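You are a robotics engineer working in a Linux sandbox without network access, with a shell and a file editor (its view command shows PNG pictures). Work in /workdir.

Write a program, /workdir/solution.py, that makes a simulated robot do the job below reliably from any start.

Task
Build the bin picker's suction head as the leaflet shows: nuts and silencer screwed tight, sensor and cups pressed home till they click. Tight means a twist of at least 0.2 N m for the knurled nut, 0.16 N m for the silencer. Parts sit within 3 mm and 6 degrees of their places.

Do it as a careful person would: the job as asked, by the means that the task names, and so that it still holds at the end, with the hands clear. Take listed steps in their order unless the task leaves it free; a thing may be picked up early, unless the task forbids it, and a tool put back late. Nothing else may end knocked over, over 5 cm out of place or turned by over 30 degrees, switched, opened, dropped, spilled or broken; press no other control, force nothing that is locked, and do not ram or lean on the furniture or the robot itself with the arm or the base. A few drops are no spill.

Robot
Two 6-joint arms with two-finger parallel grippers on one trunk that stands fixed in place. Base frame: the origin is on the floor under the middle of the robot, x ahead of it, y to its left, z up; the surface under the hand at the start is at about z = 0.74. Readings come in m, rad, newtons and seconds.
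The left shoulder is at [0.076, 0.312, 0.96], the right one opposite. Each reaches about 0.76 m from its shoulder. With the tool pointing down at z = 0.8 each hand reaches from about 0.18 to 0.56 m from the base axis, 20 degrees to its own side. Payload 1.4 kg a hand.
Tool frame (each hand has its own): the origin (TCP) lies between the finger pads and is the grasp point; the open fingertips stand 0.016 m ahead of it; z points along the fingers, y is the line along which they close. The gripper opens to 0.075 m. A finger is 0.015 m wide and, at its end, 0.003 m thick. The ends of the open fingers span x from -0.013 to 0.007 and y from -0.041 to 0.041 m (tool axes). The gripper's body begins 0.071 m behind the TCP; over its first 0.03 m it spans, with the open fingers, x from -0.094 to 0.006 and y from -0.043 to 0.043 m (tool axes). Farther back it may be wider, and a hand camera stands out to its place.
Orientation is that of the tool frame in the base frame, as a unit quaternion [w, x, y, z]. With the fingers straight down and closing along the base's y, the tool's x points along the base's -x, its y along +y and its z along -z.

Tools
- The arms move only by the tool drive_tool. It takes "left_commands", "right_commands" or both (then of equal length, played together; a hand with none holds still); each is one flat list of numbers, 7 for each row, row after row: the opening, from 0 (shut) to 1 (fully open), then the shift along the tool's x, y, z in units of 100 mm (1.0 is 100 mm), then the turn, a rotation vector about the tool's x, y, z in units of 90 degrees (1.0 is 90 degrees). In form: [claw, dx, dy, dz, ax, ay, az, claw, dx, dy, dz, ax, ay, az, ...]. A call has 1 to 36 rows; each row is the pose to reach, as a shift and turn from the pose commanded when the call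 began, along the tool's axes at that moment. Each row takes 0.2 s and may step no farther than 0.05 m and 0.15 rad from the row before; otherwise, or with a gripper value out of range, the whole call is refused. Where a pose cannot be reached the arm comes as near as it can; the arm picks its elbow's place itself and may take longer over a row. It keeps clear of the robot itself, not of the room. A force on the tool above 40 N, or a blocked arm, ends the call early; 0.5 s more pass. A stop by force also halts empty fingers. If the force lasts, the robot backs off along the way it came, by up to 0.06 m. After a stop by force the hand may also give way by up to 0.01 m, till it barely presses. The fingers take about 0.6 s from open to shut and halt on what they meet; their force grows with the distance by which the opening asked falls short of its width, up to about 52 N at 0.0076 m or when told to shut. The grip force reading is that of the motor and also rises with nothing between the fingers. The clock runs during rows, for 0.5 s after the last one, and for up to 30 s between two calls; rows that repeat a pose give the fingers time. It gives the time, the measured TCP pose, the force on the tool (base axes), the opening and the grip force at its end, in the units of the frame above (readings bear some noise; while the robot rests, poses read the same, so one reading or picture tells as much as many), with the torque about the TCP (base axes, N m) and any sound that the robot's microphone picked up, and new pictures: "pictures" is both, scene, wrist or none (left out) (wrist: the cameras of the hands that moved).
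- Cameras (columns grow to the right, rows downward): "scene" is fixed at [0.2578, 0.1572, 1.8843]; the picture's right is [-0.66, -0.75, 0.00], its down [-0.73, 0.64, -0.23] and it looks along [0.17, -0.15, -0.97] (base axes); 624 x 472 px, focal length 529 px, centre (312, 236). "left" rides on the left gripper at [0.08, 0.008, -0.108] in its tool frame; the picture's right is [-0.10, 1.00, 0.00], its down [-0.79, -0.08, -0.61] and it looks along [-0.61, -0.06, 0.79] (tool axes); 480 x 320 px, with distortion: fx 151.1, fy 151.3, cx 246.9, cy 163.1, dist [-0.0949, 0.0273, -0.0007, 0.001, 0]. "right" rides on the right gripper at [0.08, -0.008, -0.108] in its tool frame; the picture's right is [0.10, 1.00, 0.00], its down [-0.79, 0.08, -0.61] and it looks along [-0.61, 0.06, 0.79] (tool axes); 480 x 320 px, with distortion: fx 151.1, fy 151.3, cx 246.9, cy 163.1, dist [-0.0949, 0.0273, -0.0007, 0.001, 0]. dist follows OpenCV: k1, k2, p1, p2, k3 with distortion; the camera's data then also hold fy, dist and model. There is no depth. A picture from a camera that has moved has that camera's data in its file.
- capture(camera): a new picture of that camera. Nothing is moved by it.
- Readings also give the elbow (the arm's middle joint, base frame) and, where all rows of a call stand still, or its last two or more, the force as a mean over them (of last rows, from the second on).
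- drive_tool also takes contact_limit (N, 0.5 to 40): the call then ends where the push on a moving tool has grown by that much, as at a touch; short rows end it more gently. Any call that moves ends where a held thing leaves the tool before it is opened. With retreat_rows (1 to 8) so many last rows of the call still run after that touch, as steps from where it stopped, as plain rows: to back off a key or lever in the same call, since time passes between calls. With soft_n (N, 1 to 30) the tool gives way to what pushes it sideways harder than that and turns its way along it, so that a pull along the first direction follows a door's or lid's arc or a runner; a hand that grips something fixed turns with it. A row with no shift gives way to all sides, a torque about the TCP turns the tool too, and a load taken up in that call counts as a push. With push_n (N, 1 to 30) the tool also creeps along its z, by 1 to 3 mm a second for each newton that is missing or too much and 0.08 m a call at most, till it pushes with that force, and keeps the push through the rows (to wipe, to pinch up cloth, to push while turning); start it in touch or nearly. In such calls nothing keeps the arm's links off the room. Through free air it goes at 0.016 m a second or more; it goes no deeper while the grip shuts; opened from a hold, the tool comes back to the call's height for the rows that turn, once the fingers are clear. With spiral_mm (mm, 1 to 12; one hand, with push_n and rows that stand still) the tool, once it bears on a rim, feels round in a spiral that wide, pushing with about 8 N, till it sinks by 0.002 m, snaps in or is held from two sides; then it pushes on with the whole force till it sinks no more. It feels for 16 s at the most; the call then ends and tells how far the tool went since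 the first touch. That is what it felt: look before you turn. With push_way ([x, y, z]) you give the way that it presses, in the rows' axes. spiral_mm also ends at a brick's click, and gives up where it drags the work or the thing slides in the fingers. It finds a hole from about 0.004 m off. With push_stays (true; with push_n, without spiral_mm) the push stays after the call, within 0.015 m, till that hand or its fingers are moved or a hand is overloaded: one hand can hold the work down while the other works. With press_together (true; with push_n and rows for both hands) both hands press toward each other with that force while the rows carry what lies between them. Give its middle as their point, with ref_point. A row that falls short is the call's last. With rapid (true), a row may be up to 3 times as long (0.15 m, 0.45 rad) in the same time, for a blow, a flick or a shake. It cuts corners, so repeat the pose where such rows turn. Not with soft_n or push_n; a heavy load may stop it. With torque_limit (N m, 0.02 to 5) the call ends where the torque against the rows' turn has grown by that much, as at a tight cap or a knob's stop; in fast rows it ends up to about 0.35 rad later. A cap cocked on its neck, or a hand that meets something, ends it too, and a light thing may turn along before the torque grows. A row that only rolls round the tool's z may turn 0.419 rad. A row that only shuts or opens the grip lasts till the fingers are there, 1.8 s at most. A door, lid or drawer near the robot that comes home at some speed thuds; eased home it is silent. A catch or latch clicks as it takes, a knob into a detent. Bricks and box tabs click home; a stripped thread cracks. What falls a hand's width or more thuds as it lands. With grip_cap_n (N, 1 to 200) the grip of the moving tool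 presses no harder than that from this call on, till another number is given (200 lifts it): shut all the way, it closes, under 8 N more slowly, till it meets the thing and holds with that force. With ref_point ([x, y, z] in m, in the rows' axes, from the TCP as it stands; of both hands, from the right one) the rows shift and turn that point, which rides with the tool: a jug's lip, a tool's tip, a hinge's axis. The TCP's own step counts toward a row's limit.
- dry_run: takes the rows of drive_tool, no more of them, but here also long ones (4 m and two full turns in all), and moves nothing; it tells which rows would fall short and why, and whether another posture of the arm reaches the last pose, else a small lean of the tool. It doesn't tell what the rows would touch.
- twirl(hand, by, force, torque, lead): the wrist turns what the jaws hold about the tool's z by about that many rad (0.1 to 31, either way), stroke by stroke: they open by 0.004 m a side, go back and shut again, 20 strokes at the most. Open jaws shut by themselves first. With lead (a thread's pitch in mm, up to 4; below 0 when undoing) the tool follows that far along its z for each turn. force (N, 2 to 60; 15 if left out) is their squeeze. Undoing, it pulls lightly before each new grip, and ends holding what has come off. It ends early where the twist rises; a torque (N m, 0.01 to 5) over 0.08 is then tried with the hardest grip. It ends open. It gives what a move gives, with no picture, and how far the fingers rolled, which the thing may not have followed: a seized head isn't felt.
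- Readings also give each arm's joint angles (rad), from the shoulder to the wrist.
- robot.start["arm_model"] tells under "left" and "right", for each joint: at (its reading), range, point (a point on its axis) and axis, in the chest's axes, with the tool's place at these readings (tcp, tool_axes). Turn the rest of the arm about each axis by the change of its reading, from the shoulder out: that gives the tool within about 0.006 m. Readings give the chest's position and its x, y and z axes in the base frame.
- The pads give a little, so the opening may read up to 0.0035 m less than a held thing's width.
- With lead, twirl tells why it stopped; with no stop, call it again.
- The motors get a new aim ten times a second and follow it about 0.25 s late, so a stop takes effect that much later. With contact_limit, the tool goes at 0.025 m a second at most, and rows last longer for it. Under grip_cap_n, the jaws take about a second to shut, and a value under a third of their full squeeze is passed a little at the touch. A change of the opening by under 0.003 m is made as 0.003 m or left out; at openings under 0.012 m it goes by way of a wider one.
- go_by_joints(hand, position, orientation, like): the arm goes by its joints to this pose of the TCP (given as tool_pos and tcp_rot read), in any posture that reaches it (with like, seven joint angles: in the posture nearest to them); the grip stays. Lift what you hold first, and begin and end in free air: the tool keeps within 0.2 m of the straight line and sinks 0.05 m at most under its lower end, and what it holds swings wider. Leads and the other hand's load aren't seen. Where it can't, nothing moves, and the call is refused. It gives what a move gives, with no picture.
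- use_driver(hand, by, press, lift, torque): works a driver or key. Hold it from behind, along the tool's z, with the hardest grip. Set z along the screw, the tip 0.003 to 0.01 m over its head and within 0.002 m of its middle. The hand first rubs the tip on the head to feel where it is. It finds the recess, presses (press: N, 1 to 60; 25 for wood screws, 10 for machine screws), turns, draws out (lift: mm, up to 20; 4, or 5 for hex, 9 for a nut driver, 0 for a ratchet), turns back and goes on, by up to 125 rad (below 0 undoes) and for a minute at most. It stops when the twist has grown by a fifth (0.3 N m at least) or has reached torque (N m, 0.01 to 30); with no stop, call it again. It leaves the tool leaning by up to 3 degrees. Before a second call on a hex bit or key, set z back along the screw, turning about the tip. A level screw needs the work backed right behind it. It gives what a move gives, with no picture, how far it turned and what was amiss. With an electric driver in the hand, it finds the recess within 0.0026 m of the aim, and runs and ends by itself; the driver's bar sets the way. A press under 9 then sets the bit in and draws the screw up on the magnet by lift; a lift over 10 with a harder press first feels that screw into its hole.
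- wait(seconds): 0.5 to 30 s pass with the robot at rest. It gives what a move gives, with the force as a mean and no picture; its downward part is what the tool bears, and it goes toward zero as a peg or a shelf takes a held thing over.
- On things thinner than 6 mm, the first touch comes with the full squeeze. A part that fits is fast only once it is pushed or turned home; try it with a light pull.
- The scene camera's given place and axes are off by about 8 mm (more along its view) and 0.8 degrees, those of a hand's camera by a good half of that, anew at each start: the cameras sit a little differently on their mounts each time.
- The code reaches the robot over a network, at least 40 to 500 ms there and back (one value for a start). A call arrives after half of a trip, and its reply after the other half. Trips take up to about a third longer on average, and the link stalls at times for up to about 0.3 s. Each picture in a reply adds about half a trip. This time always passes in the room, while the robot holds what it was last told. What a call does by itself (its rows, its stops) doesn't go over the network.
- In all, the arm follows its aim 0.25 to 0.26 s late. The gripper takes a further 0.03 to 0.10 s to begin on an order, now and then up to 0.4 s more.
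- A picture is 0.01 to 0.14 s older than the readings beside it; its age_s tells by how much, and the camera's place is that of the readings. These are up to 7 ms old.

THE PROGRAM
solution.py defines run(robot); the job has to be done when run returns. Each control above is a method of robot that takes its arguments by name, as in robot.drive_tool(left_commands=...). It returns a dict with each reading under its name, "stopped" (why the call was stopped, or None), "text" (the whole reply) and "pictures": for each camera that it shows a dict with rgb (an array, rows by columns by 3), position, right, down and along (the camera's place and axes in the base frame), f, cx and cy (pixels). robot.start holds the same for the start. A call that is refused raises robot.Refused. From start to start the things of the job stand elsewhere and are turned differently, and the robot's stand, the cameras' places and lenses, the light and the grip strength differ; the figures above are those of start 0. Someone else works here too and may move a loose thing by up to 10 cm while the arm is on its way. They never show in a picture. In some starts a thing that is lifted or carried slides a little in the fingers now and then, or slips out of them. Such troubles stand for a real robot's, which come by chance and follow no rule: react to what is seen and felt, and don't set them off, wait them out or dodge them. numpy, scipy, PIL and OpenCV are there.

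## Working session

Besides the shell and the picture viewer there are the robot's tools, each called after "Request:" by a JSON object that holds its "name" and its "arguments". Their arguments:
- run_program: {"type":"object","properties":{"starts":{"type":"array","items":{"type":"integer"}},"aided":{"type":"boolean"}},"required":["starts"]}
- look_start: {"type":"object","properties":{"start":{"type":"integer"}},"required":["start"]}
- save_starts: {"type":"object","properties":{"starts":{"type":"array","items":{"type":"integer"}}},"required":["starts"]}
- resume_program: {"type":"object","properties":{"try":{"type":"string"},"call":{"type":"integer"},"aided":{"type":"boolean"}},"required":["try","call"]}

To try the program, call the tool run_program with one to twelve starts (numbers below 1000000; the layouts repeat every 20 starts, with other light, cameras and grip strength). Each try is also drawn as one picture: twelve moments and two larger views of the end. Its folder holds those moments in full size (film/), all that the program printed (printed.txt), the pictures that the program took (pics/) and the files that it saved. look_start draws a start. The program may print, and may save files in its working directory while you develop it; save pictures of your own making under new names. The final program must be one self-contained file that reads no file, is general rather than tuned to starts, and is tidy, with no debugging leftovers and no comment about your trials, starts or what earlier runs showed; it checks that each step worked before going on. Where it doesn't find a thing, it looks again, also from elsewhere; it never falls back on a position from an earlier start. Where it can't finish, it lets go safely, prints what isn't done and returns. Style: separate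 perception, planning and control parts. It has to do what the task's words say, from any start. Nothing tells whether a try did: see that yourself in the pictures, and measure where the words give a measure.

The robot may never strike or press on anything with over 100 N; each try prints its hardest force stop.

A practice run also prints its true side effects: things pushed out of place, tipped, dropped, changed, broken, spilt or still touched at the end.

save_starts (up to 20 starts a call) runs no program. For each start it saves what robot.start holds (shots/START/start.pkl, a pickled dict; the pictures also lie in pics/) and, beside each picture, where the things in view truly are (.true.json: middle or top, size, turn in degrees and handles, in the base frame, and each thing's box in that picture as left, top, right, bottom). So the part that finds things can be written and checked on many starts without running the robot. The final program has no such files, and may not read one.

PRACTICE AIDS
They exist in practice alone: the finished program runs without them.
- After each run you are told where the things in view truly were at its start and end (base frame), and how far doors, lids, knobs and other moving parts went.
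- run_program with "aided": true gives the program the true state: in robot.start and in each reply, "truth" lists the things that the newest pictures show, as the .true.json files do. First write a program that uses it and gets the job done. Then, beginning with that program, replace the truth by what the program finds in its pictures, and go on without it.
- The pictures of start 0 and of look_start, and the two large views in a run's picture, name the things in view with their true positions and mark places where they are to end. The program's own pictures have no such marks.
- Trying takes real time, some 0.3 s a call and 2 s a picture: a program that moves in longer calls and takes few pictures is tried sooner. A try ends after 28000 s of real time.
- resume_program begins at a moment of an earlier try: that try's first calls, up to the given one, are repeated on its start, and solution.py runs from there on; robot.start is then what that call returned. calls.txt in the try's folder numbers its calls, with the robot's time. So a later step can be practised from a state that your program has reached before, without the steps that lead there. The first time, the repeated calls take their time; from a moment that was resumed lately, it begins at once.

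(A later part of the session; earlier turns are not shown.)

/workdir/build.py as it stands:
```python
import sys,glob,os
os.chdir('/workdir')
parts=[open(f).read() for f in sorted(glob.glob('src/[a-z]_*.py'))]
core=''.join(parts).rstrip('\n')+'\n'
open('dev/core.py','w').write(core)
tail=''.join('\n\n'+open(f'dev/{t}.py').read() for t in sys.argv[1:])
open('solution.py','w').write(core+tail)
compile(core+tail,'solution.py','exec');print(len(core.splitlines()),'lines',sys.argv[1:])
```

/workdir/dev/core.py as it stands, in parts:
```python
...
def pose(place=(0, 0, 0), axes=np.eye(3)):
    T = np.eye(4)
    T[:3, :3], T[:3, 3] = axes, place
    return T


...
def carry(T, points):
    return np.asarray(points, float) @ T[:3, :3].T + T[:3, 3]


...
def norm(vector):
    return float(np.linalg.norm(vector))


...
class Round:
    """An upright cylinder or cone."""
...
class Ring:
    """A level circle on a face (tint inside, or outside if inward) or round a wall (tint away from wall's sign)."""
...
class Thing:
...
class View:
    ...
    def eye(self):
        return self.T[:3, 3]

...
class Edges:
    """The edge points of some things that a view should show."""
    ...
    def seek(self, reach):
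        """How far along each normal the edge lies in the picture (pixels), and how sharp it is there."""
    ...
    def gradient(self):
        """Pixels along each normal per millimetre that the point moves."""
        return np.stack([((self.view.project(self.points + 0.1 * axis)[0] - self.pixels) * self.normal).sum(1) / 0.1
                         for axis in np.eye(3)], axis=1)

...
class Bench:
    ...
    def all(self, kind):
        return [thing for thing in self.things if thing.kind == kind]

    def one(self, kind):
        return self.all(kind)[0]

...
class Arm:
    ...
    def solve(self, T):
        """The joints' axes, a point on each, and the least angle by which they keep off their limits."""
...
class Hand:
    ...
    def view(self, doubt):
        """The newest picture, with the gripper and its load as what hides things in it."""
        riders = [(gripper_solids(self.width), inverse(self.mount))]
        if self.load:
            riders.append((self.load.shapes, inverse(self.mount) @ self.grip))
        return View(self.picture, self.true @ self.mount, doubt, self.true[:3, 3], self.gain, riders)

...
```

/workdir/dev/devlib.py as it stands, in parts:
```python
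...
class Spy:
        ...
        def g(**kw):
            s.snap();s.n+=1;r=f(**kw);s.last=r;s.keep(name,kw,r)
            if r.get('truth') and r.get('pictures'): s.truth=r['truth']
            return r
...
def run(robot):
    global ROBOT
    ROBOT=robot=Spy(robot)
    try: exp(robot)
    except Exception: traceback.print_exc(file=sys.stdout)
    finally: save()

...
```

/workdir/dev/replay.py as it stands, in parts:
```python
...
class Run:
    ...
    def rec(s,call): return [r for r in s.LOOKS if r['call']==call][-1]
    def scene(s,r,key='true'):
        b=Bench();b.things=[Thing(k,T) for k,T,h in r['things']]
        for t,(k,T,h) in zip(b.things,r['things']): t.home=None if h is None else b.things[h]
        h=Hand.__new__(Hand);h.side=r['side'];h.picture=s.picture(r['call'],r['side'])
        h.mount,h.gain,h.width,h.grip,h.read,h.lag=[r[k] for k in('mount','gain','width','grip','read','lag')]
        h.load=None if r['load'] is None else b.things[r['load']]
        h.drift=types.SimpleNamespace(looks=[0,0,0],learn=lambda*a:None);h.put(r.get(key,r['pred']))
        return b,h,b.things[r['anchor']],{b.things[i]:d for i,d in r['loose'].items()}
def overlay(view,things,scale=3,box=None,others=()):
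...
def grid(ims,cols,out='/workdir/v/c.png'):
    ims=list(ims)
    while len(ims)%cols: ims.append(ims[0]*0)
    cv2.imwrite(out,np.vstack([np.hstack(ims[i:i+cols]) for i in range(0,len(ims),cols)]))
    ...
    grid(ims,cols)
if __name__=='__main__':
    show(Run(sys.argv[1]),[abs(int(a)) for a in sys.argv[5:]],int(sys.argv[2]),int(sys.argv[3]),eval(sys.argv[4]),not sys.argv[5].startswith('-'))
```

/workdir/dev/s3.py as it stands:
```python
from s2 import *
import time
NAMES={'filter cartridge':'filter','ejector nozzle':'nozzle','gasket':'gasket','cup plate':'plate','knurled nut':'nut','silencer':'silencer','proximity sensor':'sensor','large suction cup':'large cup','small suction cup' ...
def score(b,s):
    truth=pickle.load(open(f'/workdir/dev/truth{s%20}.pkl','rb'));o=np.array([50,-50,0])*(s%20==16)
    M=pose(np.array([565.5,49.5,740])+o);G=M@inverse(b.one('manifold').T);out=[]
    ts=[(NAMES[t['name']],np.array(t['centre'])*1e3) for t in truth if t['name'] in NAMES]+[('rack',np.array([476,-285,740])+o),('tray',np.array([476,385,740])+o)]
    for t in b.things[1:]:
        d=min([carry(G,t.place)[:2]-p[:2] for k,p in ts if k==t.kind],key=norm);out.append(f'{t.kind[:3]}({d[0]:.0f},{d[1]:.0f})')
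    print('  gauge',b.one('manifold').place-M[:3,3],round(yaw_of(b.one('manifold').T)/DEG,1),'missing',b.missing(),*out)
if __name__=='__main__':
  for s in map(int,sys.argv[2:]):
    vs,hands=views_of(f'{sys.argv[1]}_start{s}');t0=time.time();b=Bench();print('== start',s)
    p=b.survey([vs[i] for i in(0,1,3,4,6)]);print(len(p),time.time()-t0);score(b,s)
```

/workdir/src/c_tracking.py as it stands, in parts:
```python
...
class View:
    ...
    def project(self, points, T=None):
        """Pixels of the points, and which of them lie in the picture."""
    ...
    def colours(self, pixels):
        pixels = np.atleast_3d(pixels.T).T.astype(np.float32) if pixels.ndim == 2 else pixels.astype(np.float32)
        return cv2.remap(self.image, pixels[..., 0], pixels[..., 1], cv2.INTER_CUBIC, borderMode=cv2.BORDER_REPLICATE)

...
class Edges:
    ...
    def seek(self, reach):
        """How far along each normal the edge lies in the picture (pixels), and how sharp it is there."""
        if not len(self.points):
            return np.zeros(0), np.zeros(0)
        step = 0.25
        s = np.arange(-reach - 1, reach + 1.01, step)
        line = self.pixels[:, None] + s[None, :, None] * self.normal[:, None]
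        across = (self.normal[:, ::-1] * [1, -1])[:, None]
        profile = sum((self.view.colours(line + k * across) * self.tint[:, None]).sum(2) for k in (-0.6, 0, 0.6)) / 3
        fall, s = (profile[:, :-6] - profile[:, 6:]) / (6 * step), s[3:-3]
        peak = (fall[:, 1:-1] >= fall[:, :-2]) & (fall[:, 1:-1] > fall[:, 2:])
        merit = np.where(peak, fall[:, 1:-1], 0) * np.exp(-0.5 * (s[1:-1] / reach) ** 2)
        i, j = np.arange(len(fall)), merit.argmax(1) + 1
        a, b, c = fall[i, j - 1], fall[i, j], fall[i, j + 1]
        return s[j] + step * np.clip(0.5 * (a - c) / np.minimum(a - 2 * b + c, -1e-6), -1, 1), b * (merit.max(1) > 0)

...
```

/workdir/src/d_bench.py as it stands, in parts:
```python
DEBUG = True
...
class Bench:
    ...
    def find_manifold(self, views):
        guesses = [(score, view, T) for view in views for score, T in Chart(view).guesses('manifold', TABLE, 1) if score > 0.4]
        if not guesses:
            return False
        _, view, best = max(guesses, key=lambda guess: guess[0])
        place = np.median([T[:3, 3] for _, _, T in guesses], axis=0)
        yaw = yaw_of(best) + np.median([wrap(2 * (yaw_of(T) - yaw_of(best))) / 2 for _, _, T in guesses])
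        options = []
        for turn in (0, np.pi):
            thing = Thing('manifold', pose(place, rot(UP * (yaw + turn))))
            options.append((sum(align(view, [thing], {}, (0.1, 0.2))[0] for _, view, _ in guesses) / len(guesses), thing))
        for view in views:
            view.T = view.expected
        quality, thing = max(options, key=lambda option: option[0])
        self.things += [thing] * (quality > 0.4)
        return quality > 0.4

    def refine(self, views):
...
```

```bash
cd /workdir && python3 - <<'E'
p='src/d_bench.py';s=open(p).read()
s=s.replace("""        self.things += [thing] * (quality > 0.4)
        return quality > 0.4
""","""        if DEBUG: print('manifold',[round(o[0],2) for o in options],[round(g[0],2) for g in guesses])
        if quality > 0.4:
            self.things.append(thing)
        return quality > 0.4
""")
open(p,'w').write(s)
E
python3 build.py devlib x13 && cd dev && sed -i 's/^np.set_printoptions.*/np.set_printoptions(suppress=True,linewidth=220,formatter={"float":lambda x:f"{x:.1f}"},legacy="1.25")/' replay.py && python3 s3.py 017 5 9 16 18 | sed 's/array//g;s/\.0\([],]\)/\1/g'
```

```text
1198 lines ['devlib', 'x13']
== start 5
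manifold [0.85, 0.73] [0.6, 0.75, 0.61, 0.74, 0.84]
gasket [(0.89, ([589, -309])), (0.45, ([588, -189])), (0.36, ([589, -428])), (0.14, ([775, 76])), (0.05, ([742, 458]))]
plate [(0.82, ([579, 405])), (0.34, ([774, 80])), (0.32, ([774, 22])), (0.31, ([777, -24])), (0.27, ([789, -114])), (0.22, ([772, 436])), (0.21, ([755, 578]))]
large cup [(0.95, ([470, 478])), (0.95, ([470, 478])), (0.82, ([471, 354])), (0.82, ([471, 354])), (0.79, ([471, 354])), (0.2, ([800, 109])), (0.14, ([797, 8]))]
small cup [(0.93, ([471, 416])), (0.79, ([471, 293])), (0.21, ([476, 428])), (0.18, ([468, 399])), (0.17, ([481, -367])), (0.15, ([466, 274])), (0.15, ([463, 269]))]
rack [(0.67, ([473, -285])), (0.52, ([473, -254])), (0.17, ([599, -703])), (0.14, ([449, 682]))]
tray [(0.94, ([472, 386])), (0.15, ([450, 681]))]
sensor []
nozzle []
filter []
silencer [(0.6, ([611, -135])), (0.55, ([610, -135])), (0.38, ([690, -664])), (0.36, ([251, 615])), (0.17, ([374, 508])), (0.14, ([582, -169])), (0.12, ([465, 258]))]
nut [(0.67, ([415, 111])), (0.29, ([611, 457])), (0.25, ([612, 415])), (0.22, ([625, 529])), (0.21, ([759, 196])), (0.19, ([524, 123])), (0.19, ([784, -202]))]
5 16.24826455116272
  gauge [-1.2 1.2 0] 0.3 missing ['sensor', 'nozzle', 'filter', 'nut'] gas(-1,-1) pla(-0,-0) lar(-1,-1) lar(-1,-0) sma(-1,-0) sma(-0,-0) rac(-0,-0) tra(-0,0) sil(1,-0) nut(0,0)
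== start 9
manifold [0.9, 0.8] [0.66, 0.81, 0.56, 0.69, 0.81]
gasket [(0.97, ([581, -304])), (0.45, ([581, -185])), (0.37, ([581, -424])), (0.19, ([759, 128])), (0.05, ([739, 443]))]
plate [(0.9, ([580, 406])), (0.36, ([720, 205])), (0.34, ([730, 27])), (0.31, ([732, -3])), (0.23, ([821, -55])), (0.19, ([790, 337])), (0.19, ([755, 579]))]
large cup [(0.91, ([473, 479])), (0.91, ([473, 479])), (0.87, ([473, 356])), (0.13, ([795, 521])), (0.12, ([667, 191])), (0.12, ([591, -107])), (0.1, ([672, 116]))]
small cup [(1, ([473, 418])), (1, ([473, 418])), (0.99, ([473, 293])), (0.97, ([473, 293])), (0.97, ([473, 293])), (0.45, ([472, 414])), (0.35, ([469, 288]))]
rack [(0.76, ([473, -285])), (0.08, ([476, -550]))]
tray [(0.94, ([474, 387])), (0.48, ([682, -675]))]
sensor []
nozzle []
filter []
silencer [(0.71, ([383, -14])), (0.43, ([229, 619])), (0.29, ([775, 126])), (0.25, ([761, 63])), (0.24, ([776, 106])), (0.2, ([464, 267])), (0.18, ([381, -28]))]
nut [(0.66, ([510, 215])), (0.62, ([492, 23])), (0.29, ([831, 210])), (0.28, ([615, 468])), (0.27, ([612, 389])), (0.26, ([729, -78])), (0.25, ([835, 264]))]
5 16.446048498153687
  gauge [-0.5 1.9 0] 0.1 missing ['sensor', 'nozzle', 'filter'] gas(-1,-1) pla(0,-0) lar(-0,-1) lar(-0,-1) sma(-0,-0) sma(-0,-0) rac(-0,-1) tra(-0,-0) sil(0,-1) nut(0,-0) nut(-1,-0)
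== start 16
manifold [0.92, 0.81] [0.51, 0.76, 0.47, 0.68, 0.84]
gasket [(0.88, ([635, -354])), (0.46, ([634, -235])), (0.33, ([635, -474])), (0.3, ([634, -333])), (0.22, ([836, 135])), (0.17, ([763, 164])), (0.11, ([727, -450]))]
plate [(0.87, ([630, 358])), (0.67, ([630, 398])), (0.34, ([723, 3])), (0.31, ([734, -135])), (0.31, ([728, -38])), (0.27, ([737, -149])), (0.27, ([805, 150]))]
large cup [(0.92, ([526, 431])), (0.91, ([526, 307])), (0.33, ([523, 423])), (0.26, ([791, -57])), (0.16, ([657, 136])), (0.1, ([657, -184])), (0.08, ([576, -75]))]
small cup [(1, ([526, 245])), (0.93, ([526, 369])), (0.92, ([526, 369])), (0.92, ([526, 369])), (0.34, ([537, -414])), (0.33, ([533, -402])), (0.24, ([519, 353]))]
rack [(0.78, ([526, -332])), (0.32, ([596, -723])), (0.31, ([653, -723])), (0.13, ([479, 709])), (0.12, ([508, -699]))]
tray [(0.93, ([528, 338])), (0.93, ([528, 338])), (0.55, ([469, 729])), (0.47, ([592, -723])), (0.46, ([672, -723])), (0.42, ([496, -722]))]
sensor []
nozzle []
filter []
silencer [(0.53, ([571, -172])), (0.53, ([571, -172])), (0.53, ([571, -172])), (0.27, ([786, -212])), (0.26, ([681, -700])), (0.19, ([561, -150])), (0.19, ([557, -152]))]
nut [(0.78, ([499, 60])), (0.77, ([480, 111])), (0.43, ([668, 379])), (0.4, ([683, 463])), (0.37, ([686, 417])), (0.33, ([685, 437])), (0.32, ([793, -127]))]
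5 16.45882534980774
  gauge [2.0 3.1 0] -0.1 missing ['sensor', 'nozzle', 'filter'] gas(-0,-1) pla(-0,-1) lar(-1,-1) lar(-1,-1) sma(-1,-1) sma(-1,-1) rac(0,-1) tra(-0,-0) sil(-0,-0) nut(-0,-0) nut(0,-1)
== start 18
manifold [0.84, 0.77] [0.73, 0.78, 0.52, 0.67, 0.65]
gasket [(0.88, ([591, -310])), (0.87, ([591, -310])), (0.73, ([591, -270])), (0.51, ([592, -390])), (0.49, ([590, -191])), (0.36, ([593, -431])), (0.32, ([589, -152]))]
plate [(0.75, ([578, 402])), (0.53, ([578, 438])), (0.34, ([686, 141])), (0.33, ([704, 41])), (0.2, ([674, 273])), (0.18, ([668, 512])), (0.16, ([801, 407]))]
large cup [(0.67, ([472, 470])), (0.67, ([473, 346])), (0.64, ([473, 347])), (0.19, ([694, 179])), (0.17, ([471, 331])), (0.16, ([606, -117])), (0.15, ([689, 117]))]
small cup [(0.74, ([475, 284])), (0.73, ([475, 284])), (0.67, ([473, 409])), (0.67, ([473, 409])), (0.48, ([472, 411])), (0.29, ([491, -360])), (0.28, ([472, 448]))]
rack [(0.69, ([483, -294])), (0.16, ([191, -452])), (0.1, ([723, -230]))]
tray [(0.8, ([474, 377])), (0.71, ([473, 416])), (0.42, ([187, -458])), (0.42, ([186, -344]))]
sensor []
nozzle []
filter []
silencer [(0.54, ([427, -95])), (0.32, ([738, 92])), (0.26, ([747, 185])), (0.25, ([723, 122])), (0.23, ([733, 138])), (0.21, ([536, 280])), (0.14, ([573, -163]))]
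nut [(0.56, ([486, 58])), (0.51, ([429, 193])), (0.38, ([758, 74])), (0.29, ([626, 469])), (0.27, ([769, -77])), (0.24, ([608, 433])), (0.23, ([785, 84]))]
5 16.047903537750244
  gauge [3.1 -6.7 0] 0.9 missing ['sensor', 'nozzle', 'filter'] gas(-1,-2) pla(0,-0) lar(-0,-1) lar(-0,-0) sma(-0,-0) sma(-0,-0) rac(-1,-1) tra(0,0) sil(-0,-1) nut(0,-1) nut(0,-0)
```

```bash
cd /workdir/dev && cat > s4.py <<'E'
from replay import *
for n in('008','009','010','013','014','015'):
    r=Run(n+'_start10');o=[]
    for x in r.LOOKS:
        k=x['things'][x['load']][0] if x['load'] is not None else ','.join(x['things'][i][0] for i in x['loose'])
        o.append(f"{x['call']}{'H' if x['load'] is not None else ''}:{k[:7]}@{x.get('true',x['pred'])[2,3]:.0f}")
    print(n,*o)
E
python3 s4.py
```

```text
008 1:@932 3:@933 4:@816 5:@790 6:@789 7H:nozzle@797 9:nozzle@815 11:nozzle@813 12:nozzle@788 13:nozzle@785 14:nozzle@785 15:nozzle@787 16H:nozzle@879 17H:nozzle@865 18H:nozzle@844 19:@873 21:@812 22:@779 23:@777 24:@777 25H:filter@868 26H:filter@840 27H:filter@844 28H:filter@821 29:@853 30:@806 31:@776 32:@776 33H:filter@854 34H:filter@844 35H:filter@821 36:@853 37:@807 38:@777 39:@776 40H:filter@858 41H:filter@841 42H:filter@821 43:@853 44:@807 45:@777 46:@777 47H:filter@859 48H:filter@842 49H:filter@823 50:@852 51:gasket@802 52:gasket@777 53:gasket@767 54:gasket@767 55H:gasket@793 56H:gasket@872 57H:gasket@852 58H:gasket@852 59H:gasket@852 60H:gasket@847 61H:gasket@846 63H:gasket@853 64H:gasket@851 65H:gasket@847 66H:gasket@847 68H:gasket@851 69H:gasket@852 70H:gasket@847 71H:gasket@847 73H:gasket@851 74H:gasket@854 75H:gasket@847 76H:gasket@847 78H:gasket@851 79H:gasket@853 80H:gasket@847 81H:gasket@847 83H:gasket@850 84H:gasket@855 85H:gasket@847 86H:gasket@847
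009 56H:gasket@867 57H:gasket@851 58H:gasket@851 59H:gasket@837 60H:gasket@832 61H:gasket@830 62:gasket@859 64:plate@819 65:plate@803 66:plate@803 67:plate@804 68:plate@791 69:plate@790 70H:plate@812 71H:plate@893 72H:plate@874 73H:plate@873 74H:plate@864 75H:plate@857 76H:plate@845 77:plate@873
010 78:nut@792 79:nut@762 80:nut@761 81H:nut@877 82H:nut@859 83H:nut@854 84H:nut@852 85:nut@855 86:nut@851 87:nut@855 88:nut@852 89:nut@855 90:nut@852
013 143:nut@785 144:nut@761 145:nut@760 146H:nut@879 147H:nut@857 148H:nut@860 149H:nut@855 151H:nut@857 152H:nut@856 153H:nut@855 155H:nut@858 156H:nut@860 157H:nut@855 159H:nut@859 160H:nut@855 162H:nut@860 163H:nut@855 165H:nut@863 166H:nut@862 167H:nut@852 168H:nut@852 169H:nut@852 170:nut@848 178:nut@847 186:nut@848 194:nut@846 202:nut@848 210:nut@847 212:nut@849 215:nut@880 217:silence@811 218:silence@781 219:silence@777 220H:silence@887 221H:silence@871 222H:silence@854 222H:silence@854 223H:silence@850 224H:silence@847 225:silence@847 233:silence@847 241:silence@847 249:silence@846 253:silence@847 255:silence@876
014 257:@824 258:@793 259:@793 260H:sensor@875 261H:sensor@857 262H:sensor@842 262H:sensor@842 263H:sensor@838 264H:sensor@838 265H:sensor@838 266H:sensor@838 267H:sensor@837 268H:sensor@836 269H:sensor@836
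015 269:sensor@867 271:@814 272:@787 273:@786 274H:small c@899 275H:small c@885 276H:small c@870 276H:small c@870 277H:small c@869 278H:small c@869 279H:small c@869 280H:small c@869 281H:small c@868 283:small c@901 284:@816 285:@786 286:@788 287:@789 288H:small c@900 289H:small c@884 290H:small c@874 290H:small c@874 291H:small c@872 292H:small c@872 293H:small c@872 294H:small c@872 295H:small c@871 297:small c@903 298:@815 299:@786 300:@786 301H:large c@896 302H:large c@881 303H:large c@886 304H:large c@870 304H:large c@870 305H:large c@870 306H:large c@870 307H:large c@869 308H:large c@868 310:large c@900 311:@818 312:@787 313:@785 314H:large c@895 315H:large c@880 316H:large c@885 317H:large c@872 317H:large c@872 318H:large c@868 319H:large c@868 320H:large c@868 321H:large c@866 323:large c@899
```

```bash
cd /workdir/dev && cat > s5.py <<'E'
from replay import *
def crop(run,call,kind,scale=7,half=30,near_to=None,draw=True,T=None):
    b,h,a,l=run.scene(run.rec(call));v=h.view((0,)*6);v.riders=v.riders[:1]
    t=h.load if h.load and h.load.kind==kind else min(b.all(kind),key=lambda t:norm(t.place-(h.true[:3,3] if near_to is None else near_to)))
    if T is not None: t.T=T
    c=v.project(carry(t.T,[(0,0,t.height*.6)]))[0][0];x,y=int(479-c[0]),int(319-c[1])
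    im=overlay(v,[t] if draw else [],scale,(x-half,y-half,x+half,y+half),[o for o in b.things if o is not t]);cv2.putText(im,str(call),(3,14),0,0.5,(0,255,255),1);return im
R={n:Run(f'{n:03d}_start10') for n in(8,9,10,13,14,15)}
if __name__=='__main__':
    L=[(10,78,'nut'),(13,144,'nut'),(13,147,'nut'),(13,215,'nut'),(13,217,'silencer'),(13,218,'silencer'),(13,221,'silencer'),(13,255,'silencer')]
    ims=[crop(R[r],c,k,7,32) for r,c,k in L];grid(ims,4)
E
python3 s5.py
```

```text
(no output)
```

View /workdir/v/c.png

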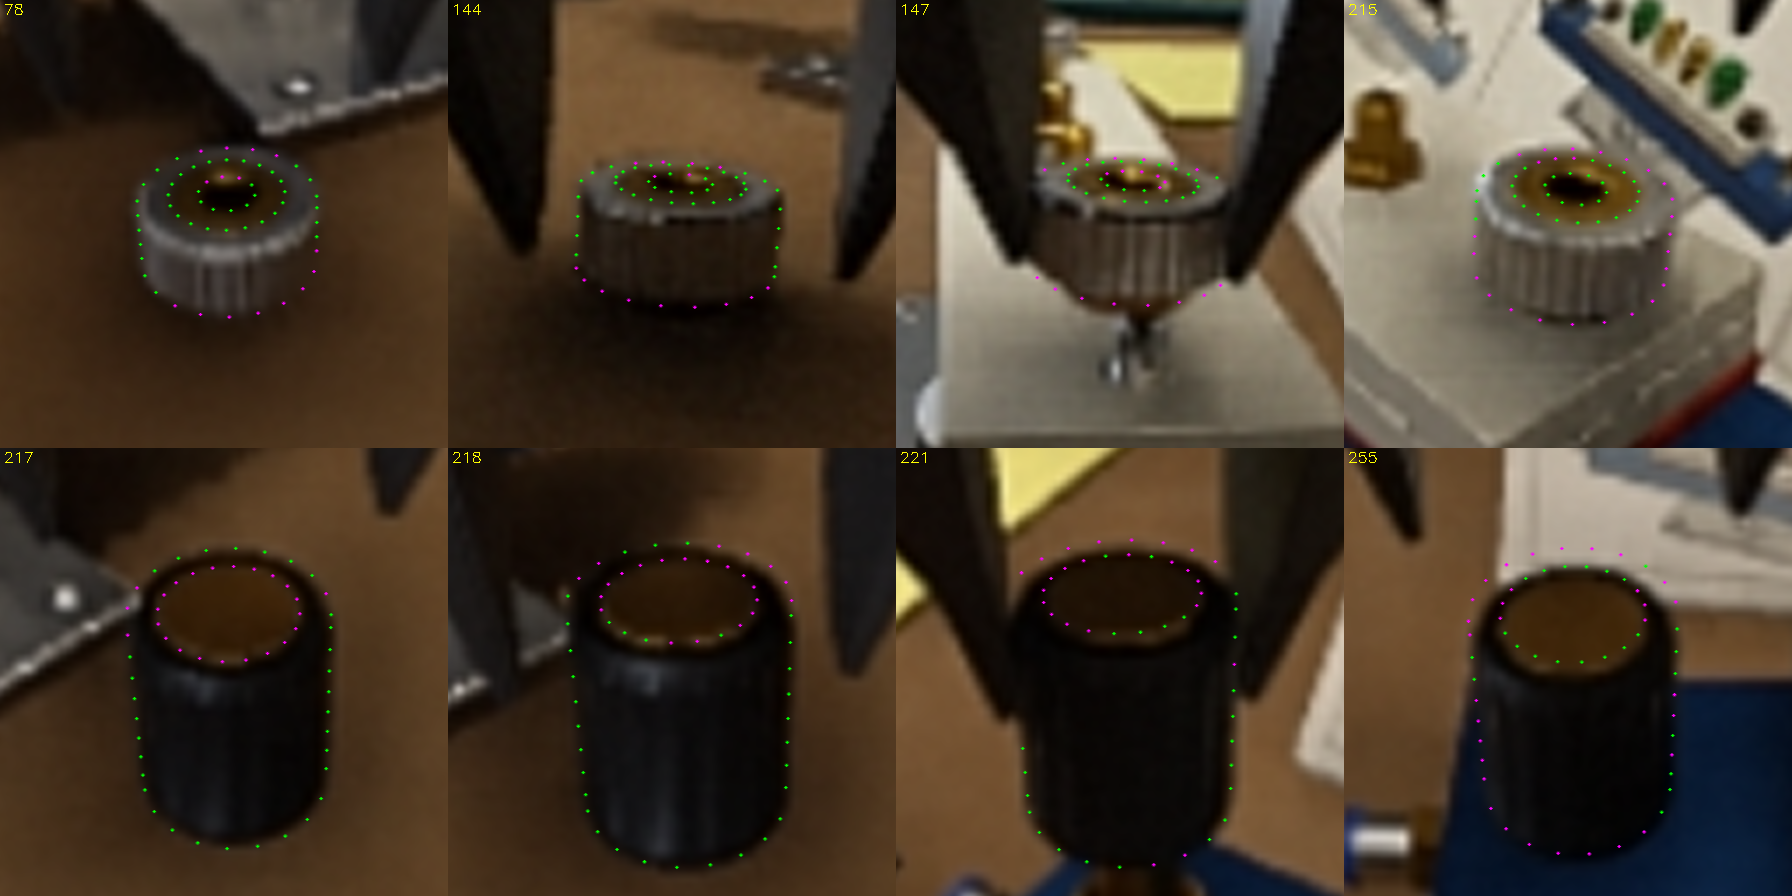

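```bash
cd /workdir && python3 - <<'E'
p='src/c_tracking.py';s=open(p).read()
s=s.replace("""        profile = sum((self.view.colours(line + k * across) * self.tint[:, None]).sum(2) for k in (-0.6, 0, 0.6)) / 3
""","""        colours = sum(self.view.colours(line + k * across) for k in (-0.6, 0, 0.6)) / 3
        light = np.minimum(0.35 + colours.mean((1, 2)) / 130, 1)
        profile = (colours * self.tint[:, None]).sum(2) / light[:, None]
""")
open(p,'w').write(s)
E
python3 build.py devlib x13 && cd dev && cat > s6.py <<'E'
from s5 import *
import core
def boost(im): return (255*(im/255.)**0.6).astype(np.uint8)
M=pose((565.8,49.8,740))
L=[(15,272,'small cup'),(15,275,'small cup'),(15,283,'small cup'),(15,300,'large cup'),(15,302,'large cup'),(15,323,'large cup'),(8,22,'filter'),(8,26,'filter'),(8,29,'filter'),(14,258,'sensor'),(14,261,'sensor'),(8,17,'nozzle')]
ims=[boost(crop(R[r],c,k,7,32)) for r,c,k in L];grid(ims,4)
E
python3 s6.py
```

```text
1200 lines ['devlib', 'x13']
```

View /workdir/v/c.png

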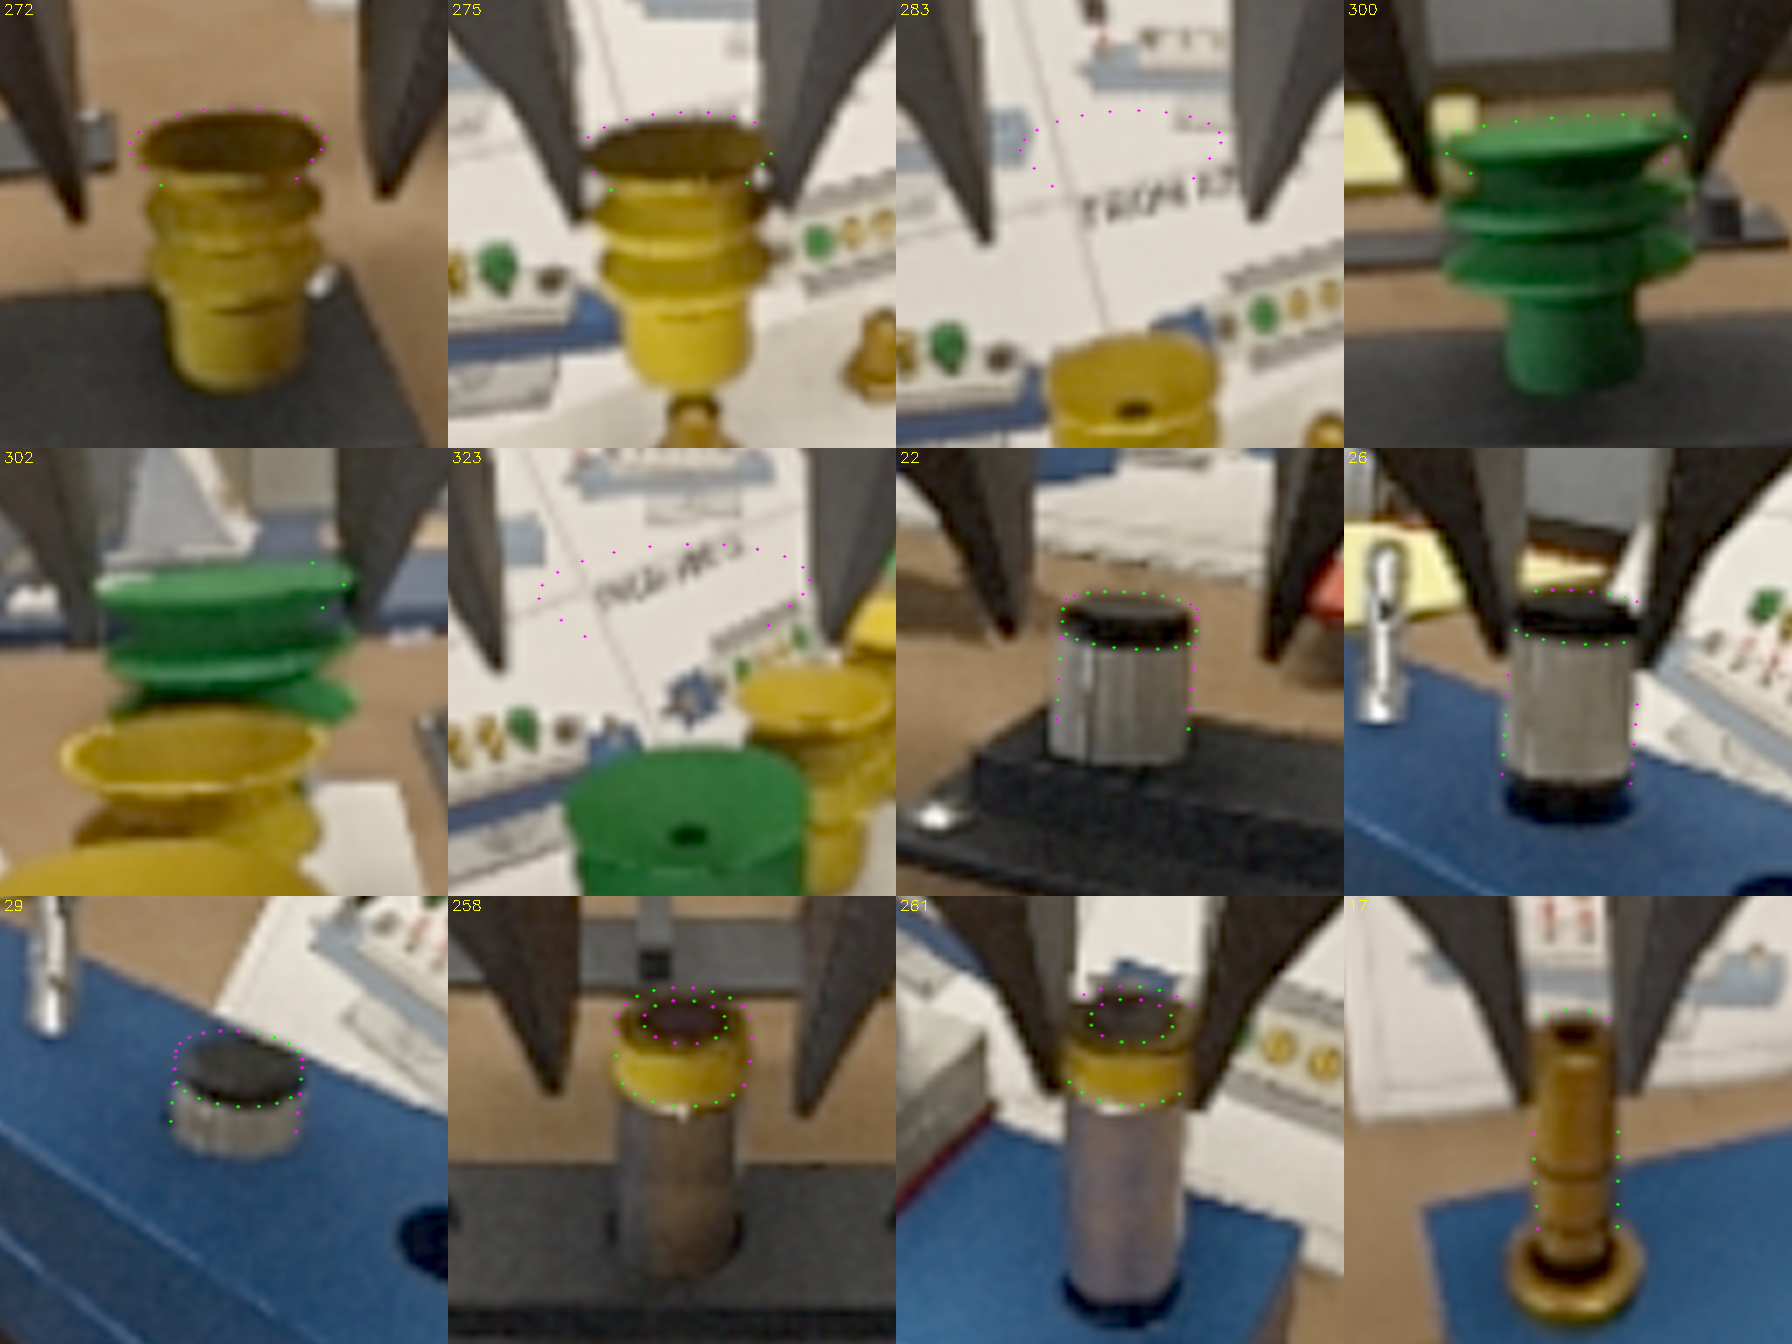

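```bash
cd /workdir/dev && cat > s7.py <<'E'
from s5 import *
import core
M=pose((565.8,49.8,740))
SEATS=[('nut',104,84,141),('nut',-104,84,213),('silencer',160,64,254),('sensor',-160,48,269),('small cup',-20,88,282),('small cup',20,88,296),('large cup',-60,88,309),('large cup',60,88,322),
 ('filter',60,48,29,55),('filter',20,48,36,55),('filter',-20,48,43,55),('filter',-60,48,50,55),('nozzle',160,48,19,219),('gasket',0,64,62,70),('plate',0,68,77)]
def views():
    for n,r in R.items():
        for x in r.LOOKS:
            c=x['call']
            if 'true' not in x or (n==8 and c>55) or (n in(14,15) and x['load'] is not None and x['true'][2,3]<(845 if n==14 else 876)): continue
            b,h,a,l=r.scene(x)
            if a.kind!='manifold': continue
            seated=[Thing(s[0],M@pose((0,s[1],s[2]))) for s in SEATS if s[3]<=c<=(s[4] if len(s)>4 else 999)]
            yield c,h.view((0,)*6),seated,[b.one('manifold')]
V=list(views())
def calib(kind,groups,solids):
    rows={k:[] for k in groups}
    for c,v,seated,oth in V:
        for t in seated:
            if t.kind!=kind or norm(t.place-v.eye)>230: continue
            for k,sh in groups.items():
                e=Edges(v,[Thing(kind,t.T,[sh])],[o for o in seated if o is not t]+oth+[Thing(kind,t.T,solids)])
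                if not len(e.points): continue
                o,s=e.seek(2.5);g=e.gradient();out=(e.points-t.place)*[1,1,0];out/=np.linalg.norm(out,axis=1,keepdims=True)
                rows[k].append(np.c_[(g*out).sum(1),g[:,2],o,s])
    for k,r in rows.items():
        if not r: print(kind,k,'none');continue
        r=np.vstack(r);x=np.zeros(2)
        for _ in range(30):
            w=np.clip((r[:,3]-4)/14,0,1)/(1+((r[:,:2]@x-r[:,2])/.4)**2);x=np.linalg.solve((r[:,:2].T*w)@r[:,:2]+.05*np.eye(2),(r[:,:2].T*w)@r[:,2])
        print(f'{kind:10}{k:8} n={len(r):4} dr={x[0]:.2f} dz={x[1]:.2f} match={np.mean((r[:,3]>5)&(np.abs(r[:,:2]@x-r[:,2])<.8)):.2f} sharp={np.median(r[:,3]):.0f}')
class Arc(Round):
    def __init__(s,*a,part=None,**k): super().__init__(*a,**k);s.part=part;s.planes=None
    def edges(s,eye):
        e=super().edges(eye);return e[:1] if s.part=='rim' else e[-2:] if len(e)>=2 else []
def cap(z,r,t,r0=None): return Arc(0,z-3,z,r0 or r,r,tint=t,part='rim')
def foot(z,r,t): return Arc(0,z,z+3,r,tint=t,part='rim',cap=False,foot=True)
def side(z0,z1,r,t): return Arc(0,z0,z1,r,tint=t,part='side',cap=False)
if __name__=='__main__':
    calib('nut',dict(disc=Ring(0,16,8.8,'brass'),hole=Ring(0,16,4.3,'dark'),cap=cap(15,13.6,'dark'),side=side(4,15,13.6,'dark'),foot=foot(4,13.6,'dark'),crease=Ring(0,14.5,13.6,'bright',wall=-1)),[Round(0,4,14,13)])
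    calib('silencer',dict(disc=Ring(0,35,10.8,'brass'),disc2=Ring(0,35,10.8,'bright'),cap=cap(34,14,'dark'),capb=cap(34,14,'hole'),side=side(2,31,15.5,'dark'),sideb=side(2,31,15.5,'hole'),foot=foot(0,15,'hole')),[Round(0,1,33,13)])
    calib('sensor',dict(lamp=Ring(0,44,5.5,'yellow',True),cap=cap(43.5,8.7,'yellow'),band=Ring(0,36.8,9,'yellow',wall=-1),side=side(37,43,9,'yellow')),[Round(0,1,42,8)])
    calib('filter',dict(cap=cap(26,8.9,'hole'),band=Ring(0,22.6,8.9,'bright',wall=1),side=side(16,22,8.9,'bright')),[Round(0,1,25,8)])
    calib('nozzle',dict(cap=cap(40,6,'brass'),side=side(25,39,6.3,'brass'),bore=Ring(0,40,2.5,'dark')),[Round(0,1,39,5.5)])
    for k,t,r in(('small cup','yellow',13.5),('large cup','green',18)):
        calib(k,dict(cap=cap(34,r,t,r-3),neck=side(1,9,9,t),foot=foot(0,9,t)),[Round(0,1,12,8),Round(0,13,25,r-2),Round(0,28,33.5,r-6,r-1)])
E
python3 s7.py
```

```text
nut       disc     n= 554 dr=0.15 dz=0.60 match=0.97 sharp=39
nut       hole     n= 540 dr=-0.19 dz=0.15 match=0.92 sharp=62
nut       cap      n= 304 dr=0.26 dz=0.38 match=0.65 sharp=25
nut       side     n= 234 dr=0.35 dz=0.00 match=0.67 sharp=22
nut       foot     n= 254 dr=-0.12 dz=-1.38 match=0.39 sharp=9
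nut       crease   n= 209 dr=-0.29 dz=0.50 match=0.68 sharp=23
silencer  disc     n=  94 dr=0.12 dz=1.02 match=0.64 sharp=10
silencer  disc2    n=  94 dr=0.00 dz=2.09 match=0.47 sharp=34
silencer  cap      n=  53 dr=0.51 dz=2.16 match=0.30 sharp=1
silencer  capb     n=  53 dr=0.73 dz=1.74 match=0.36 sharp=7
silencer  side     n=  54 dr=0.13 dz=-0.00 match=0.67 sharp=15
silencer  sideb    n=  54 dr=0.14 dz=-0.00 match=0.80 sharp=47
silencer  foot     n=  16 dr=0.41 dz=0.98 match=0.88 sharp=43
sensor    lamp     n=  20 dr=-0.18 dz=0.63 match=1.00 sharp=29
sensor    cap      n=  11 dr=-0.09 dz=1.09 match=0.82 sharp=9
sensor    band     n=   8 dr=-0.36 dz=0.31 match=1.00 sharp=37
sensor    side     n=   4 dr=-0.29 dz=0.00 match=1.00 sharp=36
filter    cap      n= 240 dr=-1.55 dz=0.23 match=0.61 sharp=32
filter    band     n= 190 dr=-0.34 dz=-0.38 match=1.00 sharp=44
filter    side     n=  94 dr=-0.08 dz=0.00 match=0.44 sharp=11
nozzle    cap      n= 138 dr=0.35 dz=-0.13 match=0.72 sharp=21
nozzle    side     n= 135 dr=0.14 dz=-0.00 match=0.43 sharp=27
nozzle    bore     n= 260 dr=0.44 dz=1.17 match=0.80 sharp=45
small cup cap      n= 202 dr=0.10 dz=0.16 match=0.62 sharp=19
small cup neck     n=  55 dr=-0.05 dz=0.00 match=0.80 sharp=18
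small cup foot     n= 110 dr=-0.53 dz=0.11 match=0.87 sharp=18
large cup cap      n=  28 dr=-0.06 dz=-0.00 match=0.96 sharp=30
large cup neck     n=   2 dr=0.13 dz=-0.00 match=1.00 sharp=19
large cup foot     n=  10 dr=-0.27 dz=0.55 match=1.00 sharp=18
```

```bash
cd /workdir/dev && python3 - <<'E'
from replay import *
r=Run('015_start10')
for i,l in enumerate(r.LOG):
    if 'heard' in l[2]['text']: print(i+r.n0,{k:v for k,v in l[2].items() if k not in('pictures','text','truth')}); print(l[2]['text']);break
import collections
c=collections.Counter()
for n in('008','009','010','011','012','013','014','015'):
    for l in Run(n+'_start10').LOG: c[str(l[2].get('stopped'))[:150],str(l[2].get('heard'))]+=1
print(c)
E
grep -n "sensor\|force" ../runs/014_start10/printed.txt | cut -c1-200 | head -30; cat x9.py x10.py | head -40
```

```text
267 {'stopped': None, 'time_s': 980.4, 'left_tool_pos': [0.3405, 0.4097, 0.9594], 'left_tcp_rot': [0.141, -0.089, 0.986, 0.011], 'left_wrist_force': [0.3, -0.2, -0.1], 'left_mean force': [0.43, -0.11, 0.04], 'left_moment': [0.02, 0.01, 0.01], 'left_width': 0.0428, 'left_finger_force': 0.1, 'left_joint angles': [-0.377, 0.021, 0.0, 1.876, 0.967, 1.513, -0.19], 'left_elbow': [0.0837, 0.309, 1.2238], 'right_tool_pos': [0.5605, -0.1109, 0.8316], 'right_tcp_rot': [0.182, -0.146, 0.972, 0.026], 'right_wrist_force': [-1.2, -1.1, 17.9], 'right_mean force': [-2.41, -1.05, 18.37], 'right_moment': [0.1, -0.09, 0.02], 'right_width': 0.0166, 'right_finger_force': 60.5, 'right_joint angles': [0.365, 0.983, 0.0, 0.969, 0.822, 1.597, 0.059], 'right_elbow': [0.2841, -0.215, 1.107], "right joints allow a turn about the tool's z of": [1.92, -2.094], 'chest position': [-0.0001, -0.0, 0.9599], 'chest axes': [[1.0, 0.0, 0.0004], [0.0, 1.0, 0.0], [-0.0004, 0.0, 1.0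]], 'heard': 'snap', 'arm_model': {'left': {'at': [0.43738, 0.09913, 0.0, 1.65318, 1.39015, 1.56521, 0.43825], 'range': [[-2.58309, 3.01942], [-1.53589, 2.05949], [0.0, 0.0], [0.03491, 3.05433], [-1.53589, 1.53589], [0.03491, 3.10669], [-2.05949, 2.05949]], 'point': [[0.06, 0.3, -0.0409], [0.0781, 0.2915, 0.0], [0.0781, 0.2915, 0.0], [0.1018, 0.2804, 0.2627], [0.3299, 0.1738, 0.2775], [0.3656, 0.1571, 0.2034], [0.3297, 0.1737, 0.1682]], 'axis': [[0.0, 0.0, -1.0], [0.4235, 0.9059, 0.0], [0.0, 0.0, 0.0], [0.4235, 0.9059, 0.0], [0.4235, 0.9059, 0.0], [0.9059, -0.4235, -0.001], [0.0033, 0.0047, 1.0]], 'slides': [False, False, False, False, False, False, False], 'tcp': [0.2853, 0.173, 0.0373], 'tool_axes': [[-1.0, -0.0009, 0.0033], [-0.0009, 1.0, -0.0047], [-0.0033, -0.0047, -1.0]]}, 'right': {'at': [-0.49707, 0.09704, 0.0, 1.55055, 1.48737, 1.58162, -0.49498], 'range': [[-2.58309, 3.01942], [-1.53589, 2.05949], [0.0, 0.0], [0.03491, 3.05433], [-1.53589, 1.53589], [0.03491, 3.10669], [-2.05949, 2.05949]], 'point': [[0.06, -0.3, -0.0409], [0.0776, -0.3095, 0.0], [0.0776, -0.3095, 0.0], [0.1001, -0.3217, 0.2628], [0.3188, -0.4404, 0.3038], [0.354, -0.4595, 0.23], [0.3193, -0.4411, 0.1945]], 'axis': [[0.0, 0.0, 1.0], [0.4769, 0.879, 0.0], [0.0, 0.0, 0.0], [0.4769, 0.879, 0.0], [0.4769, 0.879, 0.0], [-0.879, 0.4769, -0.0065], [0.0006, -0.0126, -0.9999]], 'slides': [False, False, False, False, False, False, False], 'tcp': [0.2754, -0.4427, 0.0634], 'tool_axes': [[-1.0, 0.0022, -0.0006], [0.0022, 0.9999, -0.0126], [0.0006, -0.0126, -0.9999]]}}}
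time_s: 980.4
left_tool_pos: [0.3405, 0.4097, 0.9594]
left_tcp_rot: [0.141, -0.089, 0.986, 0.011]
left_wrist_force: [0.3, -0.2, -0.1]
left_mean force: [0.43, -0.11, 0.04]
left_moment: [0.02, 0.01, 0.01]
left_width: 0.0428
left_finger_force: 0.1
left_joint angles: [-0.377, 0.021, 0.0, 1.876, 0.967, 1.513, -0.19]
left_elbow: [0.0837, 0.309, 1.2238]
right_tool_pos: [0.5605, -0.1109, 0.8316]
right_tcp_rot: [0.182, -0.146, 0.972, 0.026]
right_wrist_force: [-1.2, -1.1, 17.9]
right_mean force: [-2.41, -1.05, 18.37]
right_moment: [0.1, -0.09, 0.02]
right_width: 0.0166
right_finger_force: 60.5
right_joint angles: [0.365, 0.983, 0.0, 0.969, 0.822, 1.597, 0.059]
right_elbow: [0.2841, -0.215, 1.107]
right joints allow a turn about the tool's z of: [1.92, -2.094]
chest position: [-0.0001, -0.0, 0.9599]
chest axes: [[1.0, 0.0, 0.0004], [0.0, 1.0, 0.0], [-0.0004, 0.0, 1.0]]
heard: snap
Counter({('None', 'None'): 360, ('None', 'snap'): 6, ('stopped in row 28 (left hand): the held thing left the tool; the commanded pose is now the measured one', 'None'): 1, ('stopped in row 5 (right hand): the arm was blocked; the commanded pose is now the measured one', 'None'): 1})
12:######## sensor in call 262 t=972
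13:   force 5
15:   force 8
17:   force 11
19:   force 14
22:   force 17
24:   force 20
26:   force 24
37:    hand.follow([Leg(T,-UP*f,step=8,rest=2)],True);print('   force',f);job.bench.look(hand,job.manifold)
def arc(place,lean,h0,h1,**k):
    n=int(np.ceil(abs(h1-h0)/0.135))
    return [Leg(pinching(place,h0+(h1-h0)*i/n,lean),turn=0.149,**k) for i in range(1,n+1)]
def exp(robot):
    job=restore(robot,'010_start10',90);b=job.bench;L,R=job.left,job.right
    n=max(b.all('nut'),key=lambda t:t.place[1]);mouth=job.on_manifold(104,STUD_TOP)
    lean=np.arccos(-L.true[2,2]);h1=yaw_of(L.true);h0=h1+100*DEG;loose={n:(0,0,1,0,0,0)}
    for i in range(30):
        place=n.place+UP*13
        w=L.follow([Leg(pinching(place,h1,lean)),Leg(opening=39,rest=1)]+arc(place,lean,h1,h0)+[Leg(rest=1),Leg(opening=0,rest=2)]+arc(place,lean,h0,h1,force=-UP*1)+[Leg(rest=1)],True,grip_cap_n=12);b.look(L,job.manifold,loose)
        print('     moment',L.moment.round(2).tolist(),'wind',difference(L.read,w)[3:]/DEG,'grip',L.reply['left_finger_force'])
        if abs(L.moment[2])>0.22: break
    mark('tight')
def arc(place,lean,h0,h1,**k):
    n=int(np.ceil(abs(h1-h0)/0.135))
    return [Leg(pinching(place,h0+(h1-h0)*i/n,lean),turn=0.149,**k) for i in range(1,n+1)]
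def exp(robot):
    job=restore(robot,'011_start10',108);b=job.bench;L,R=job.left,job.right
    n=max(b.all('nut'),key=lambda t:t.place[1]);mouth=job.on_manifold(104,STUD_TOP)
    n.T=job.on_manifold(104,DECK+20)
    lean=np.arccos(-L.true[2,2]);h1=yaw_of(L.true);hb=L.arm.bearing(n.place);h0=hb+15*DEG;print(lean/DEG)
    for cap in(12,16,20,25,30,40,200,200):
        place=n.place+UP*12
        L.follow([Leg(pinching(place+UP*2,h1,lean)),Leg(opening=39,rest=1)]+arc(place,lean,h1,h0)+[Leg(rest=1),Leg(opening=0,rest=4)],grip_cap_n=cap)
        for h1 in(h0-4*DEG,h0-10*DEG,h0-30*DEG):
            w=L.follow(arc(place,lean,yaw_of(L.true),h1)+[Leg(rest=1)],h1<h0-20*DEG)
            print('     cap',cap,'moment',L.moment.round(2).tolist(),'wind',difference(L.read,w)[3:]/DEG,'grip',L.reply['left_finger_force'])
        b.look(L,job.manifold,{n:(0,0,0,0,0,0)})
    mark('tight')
```

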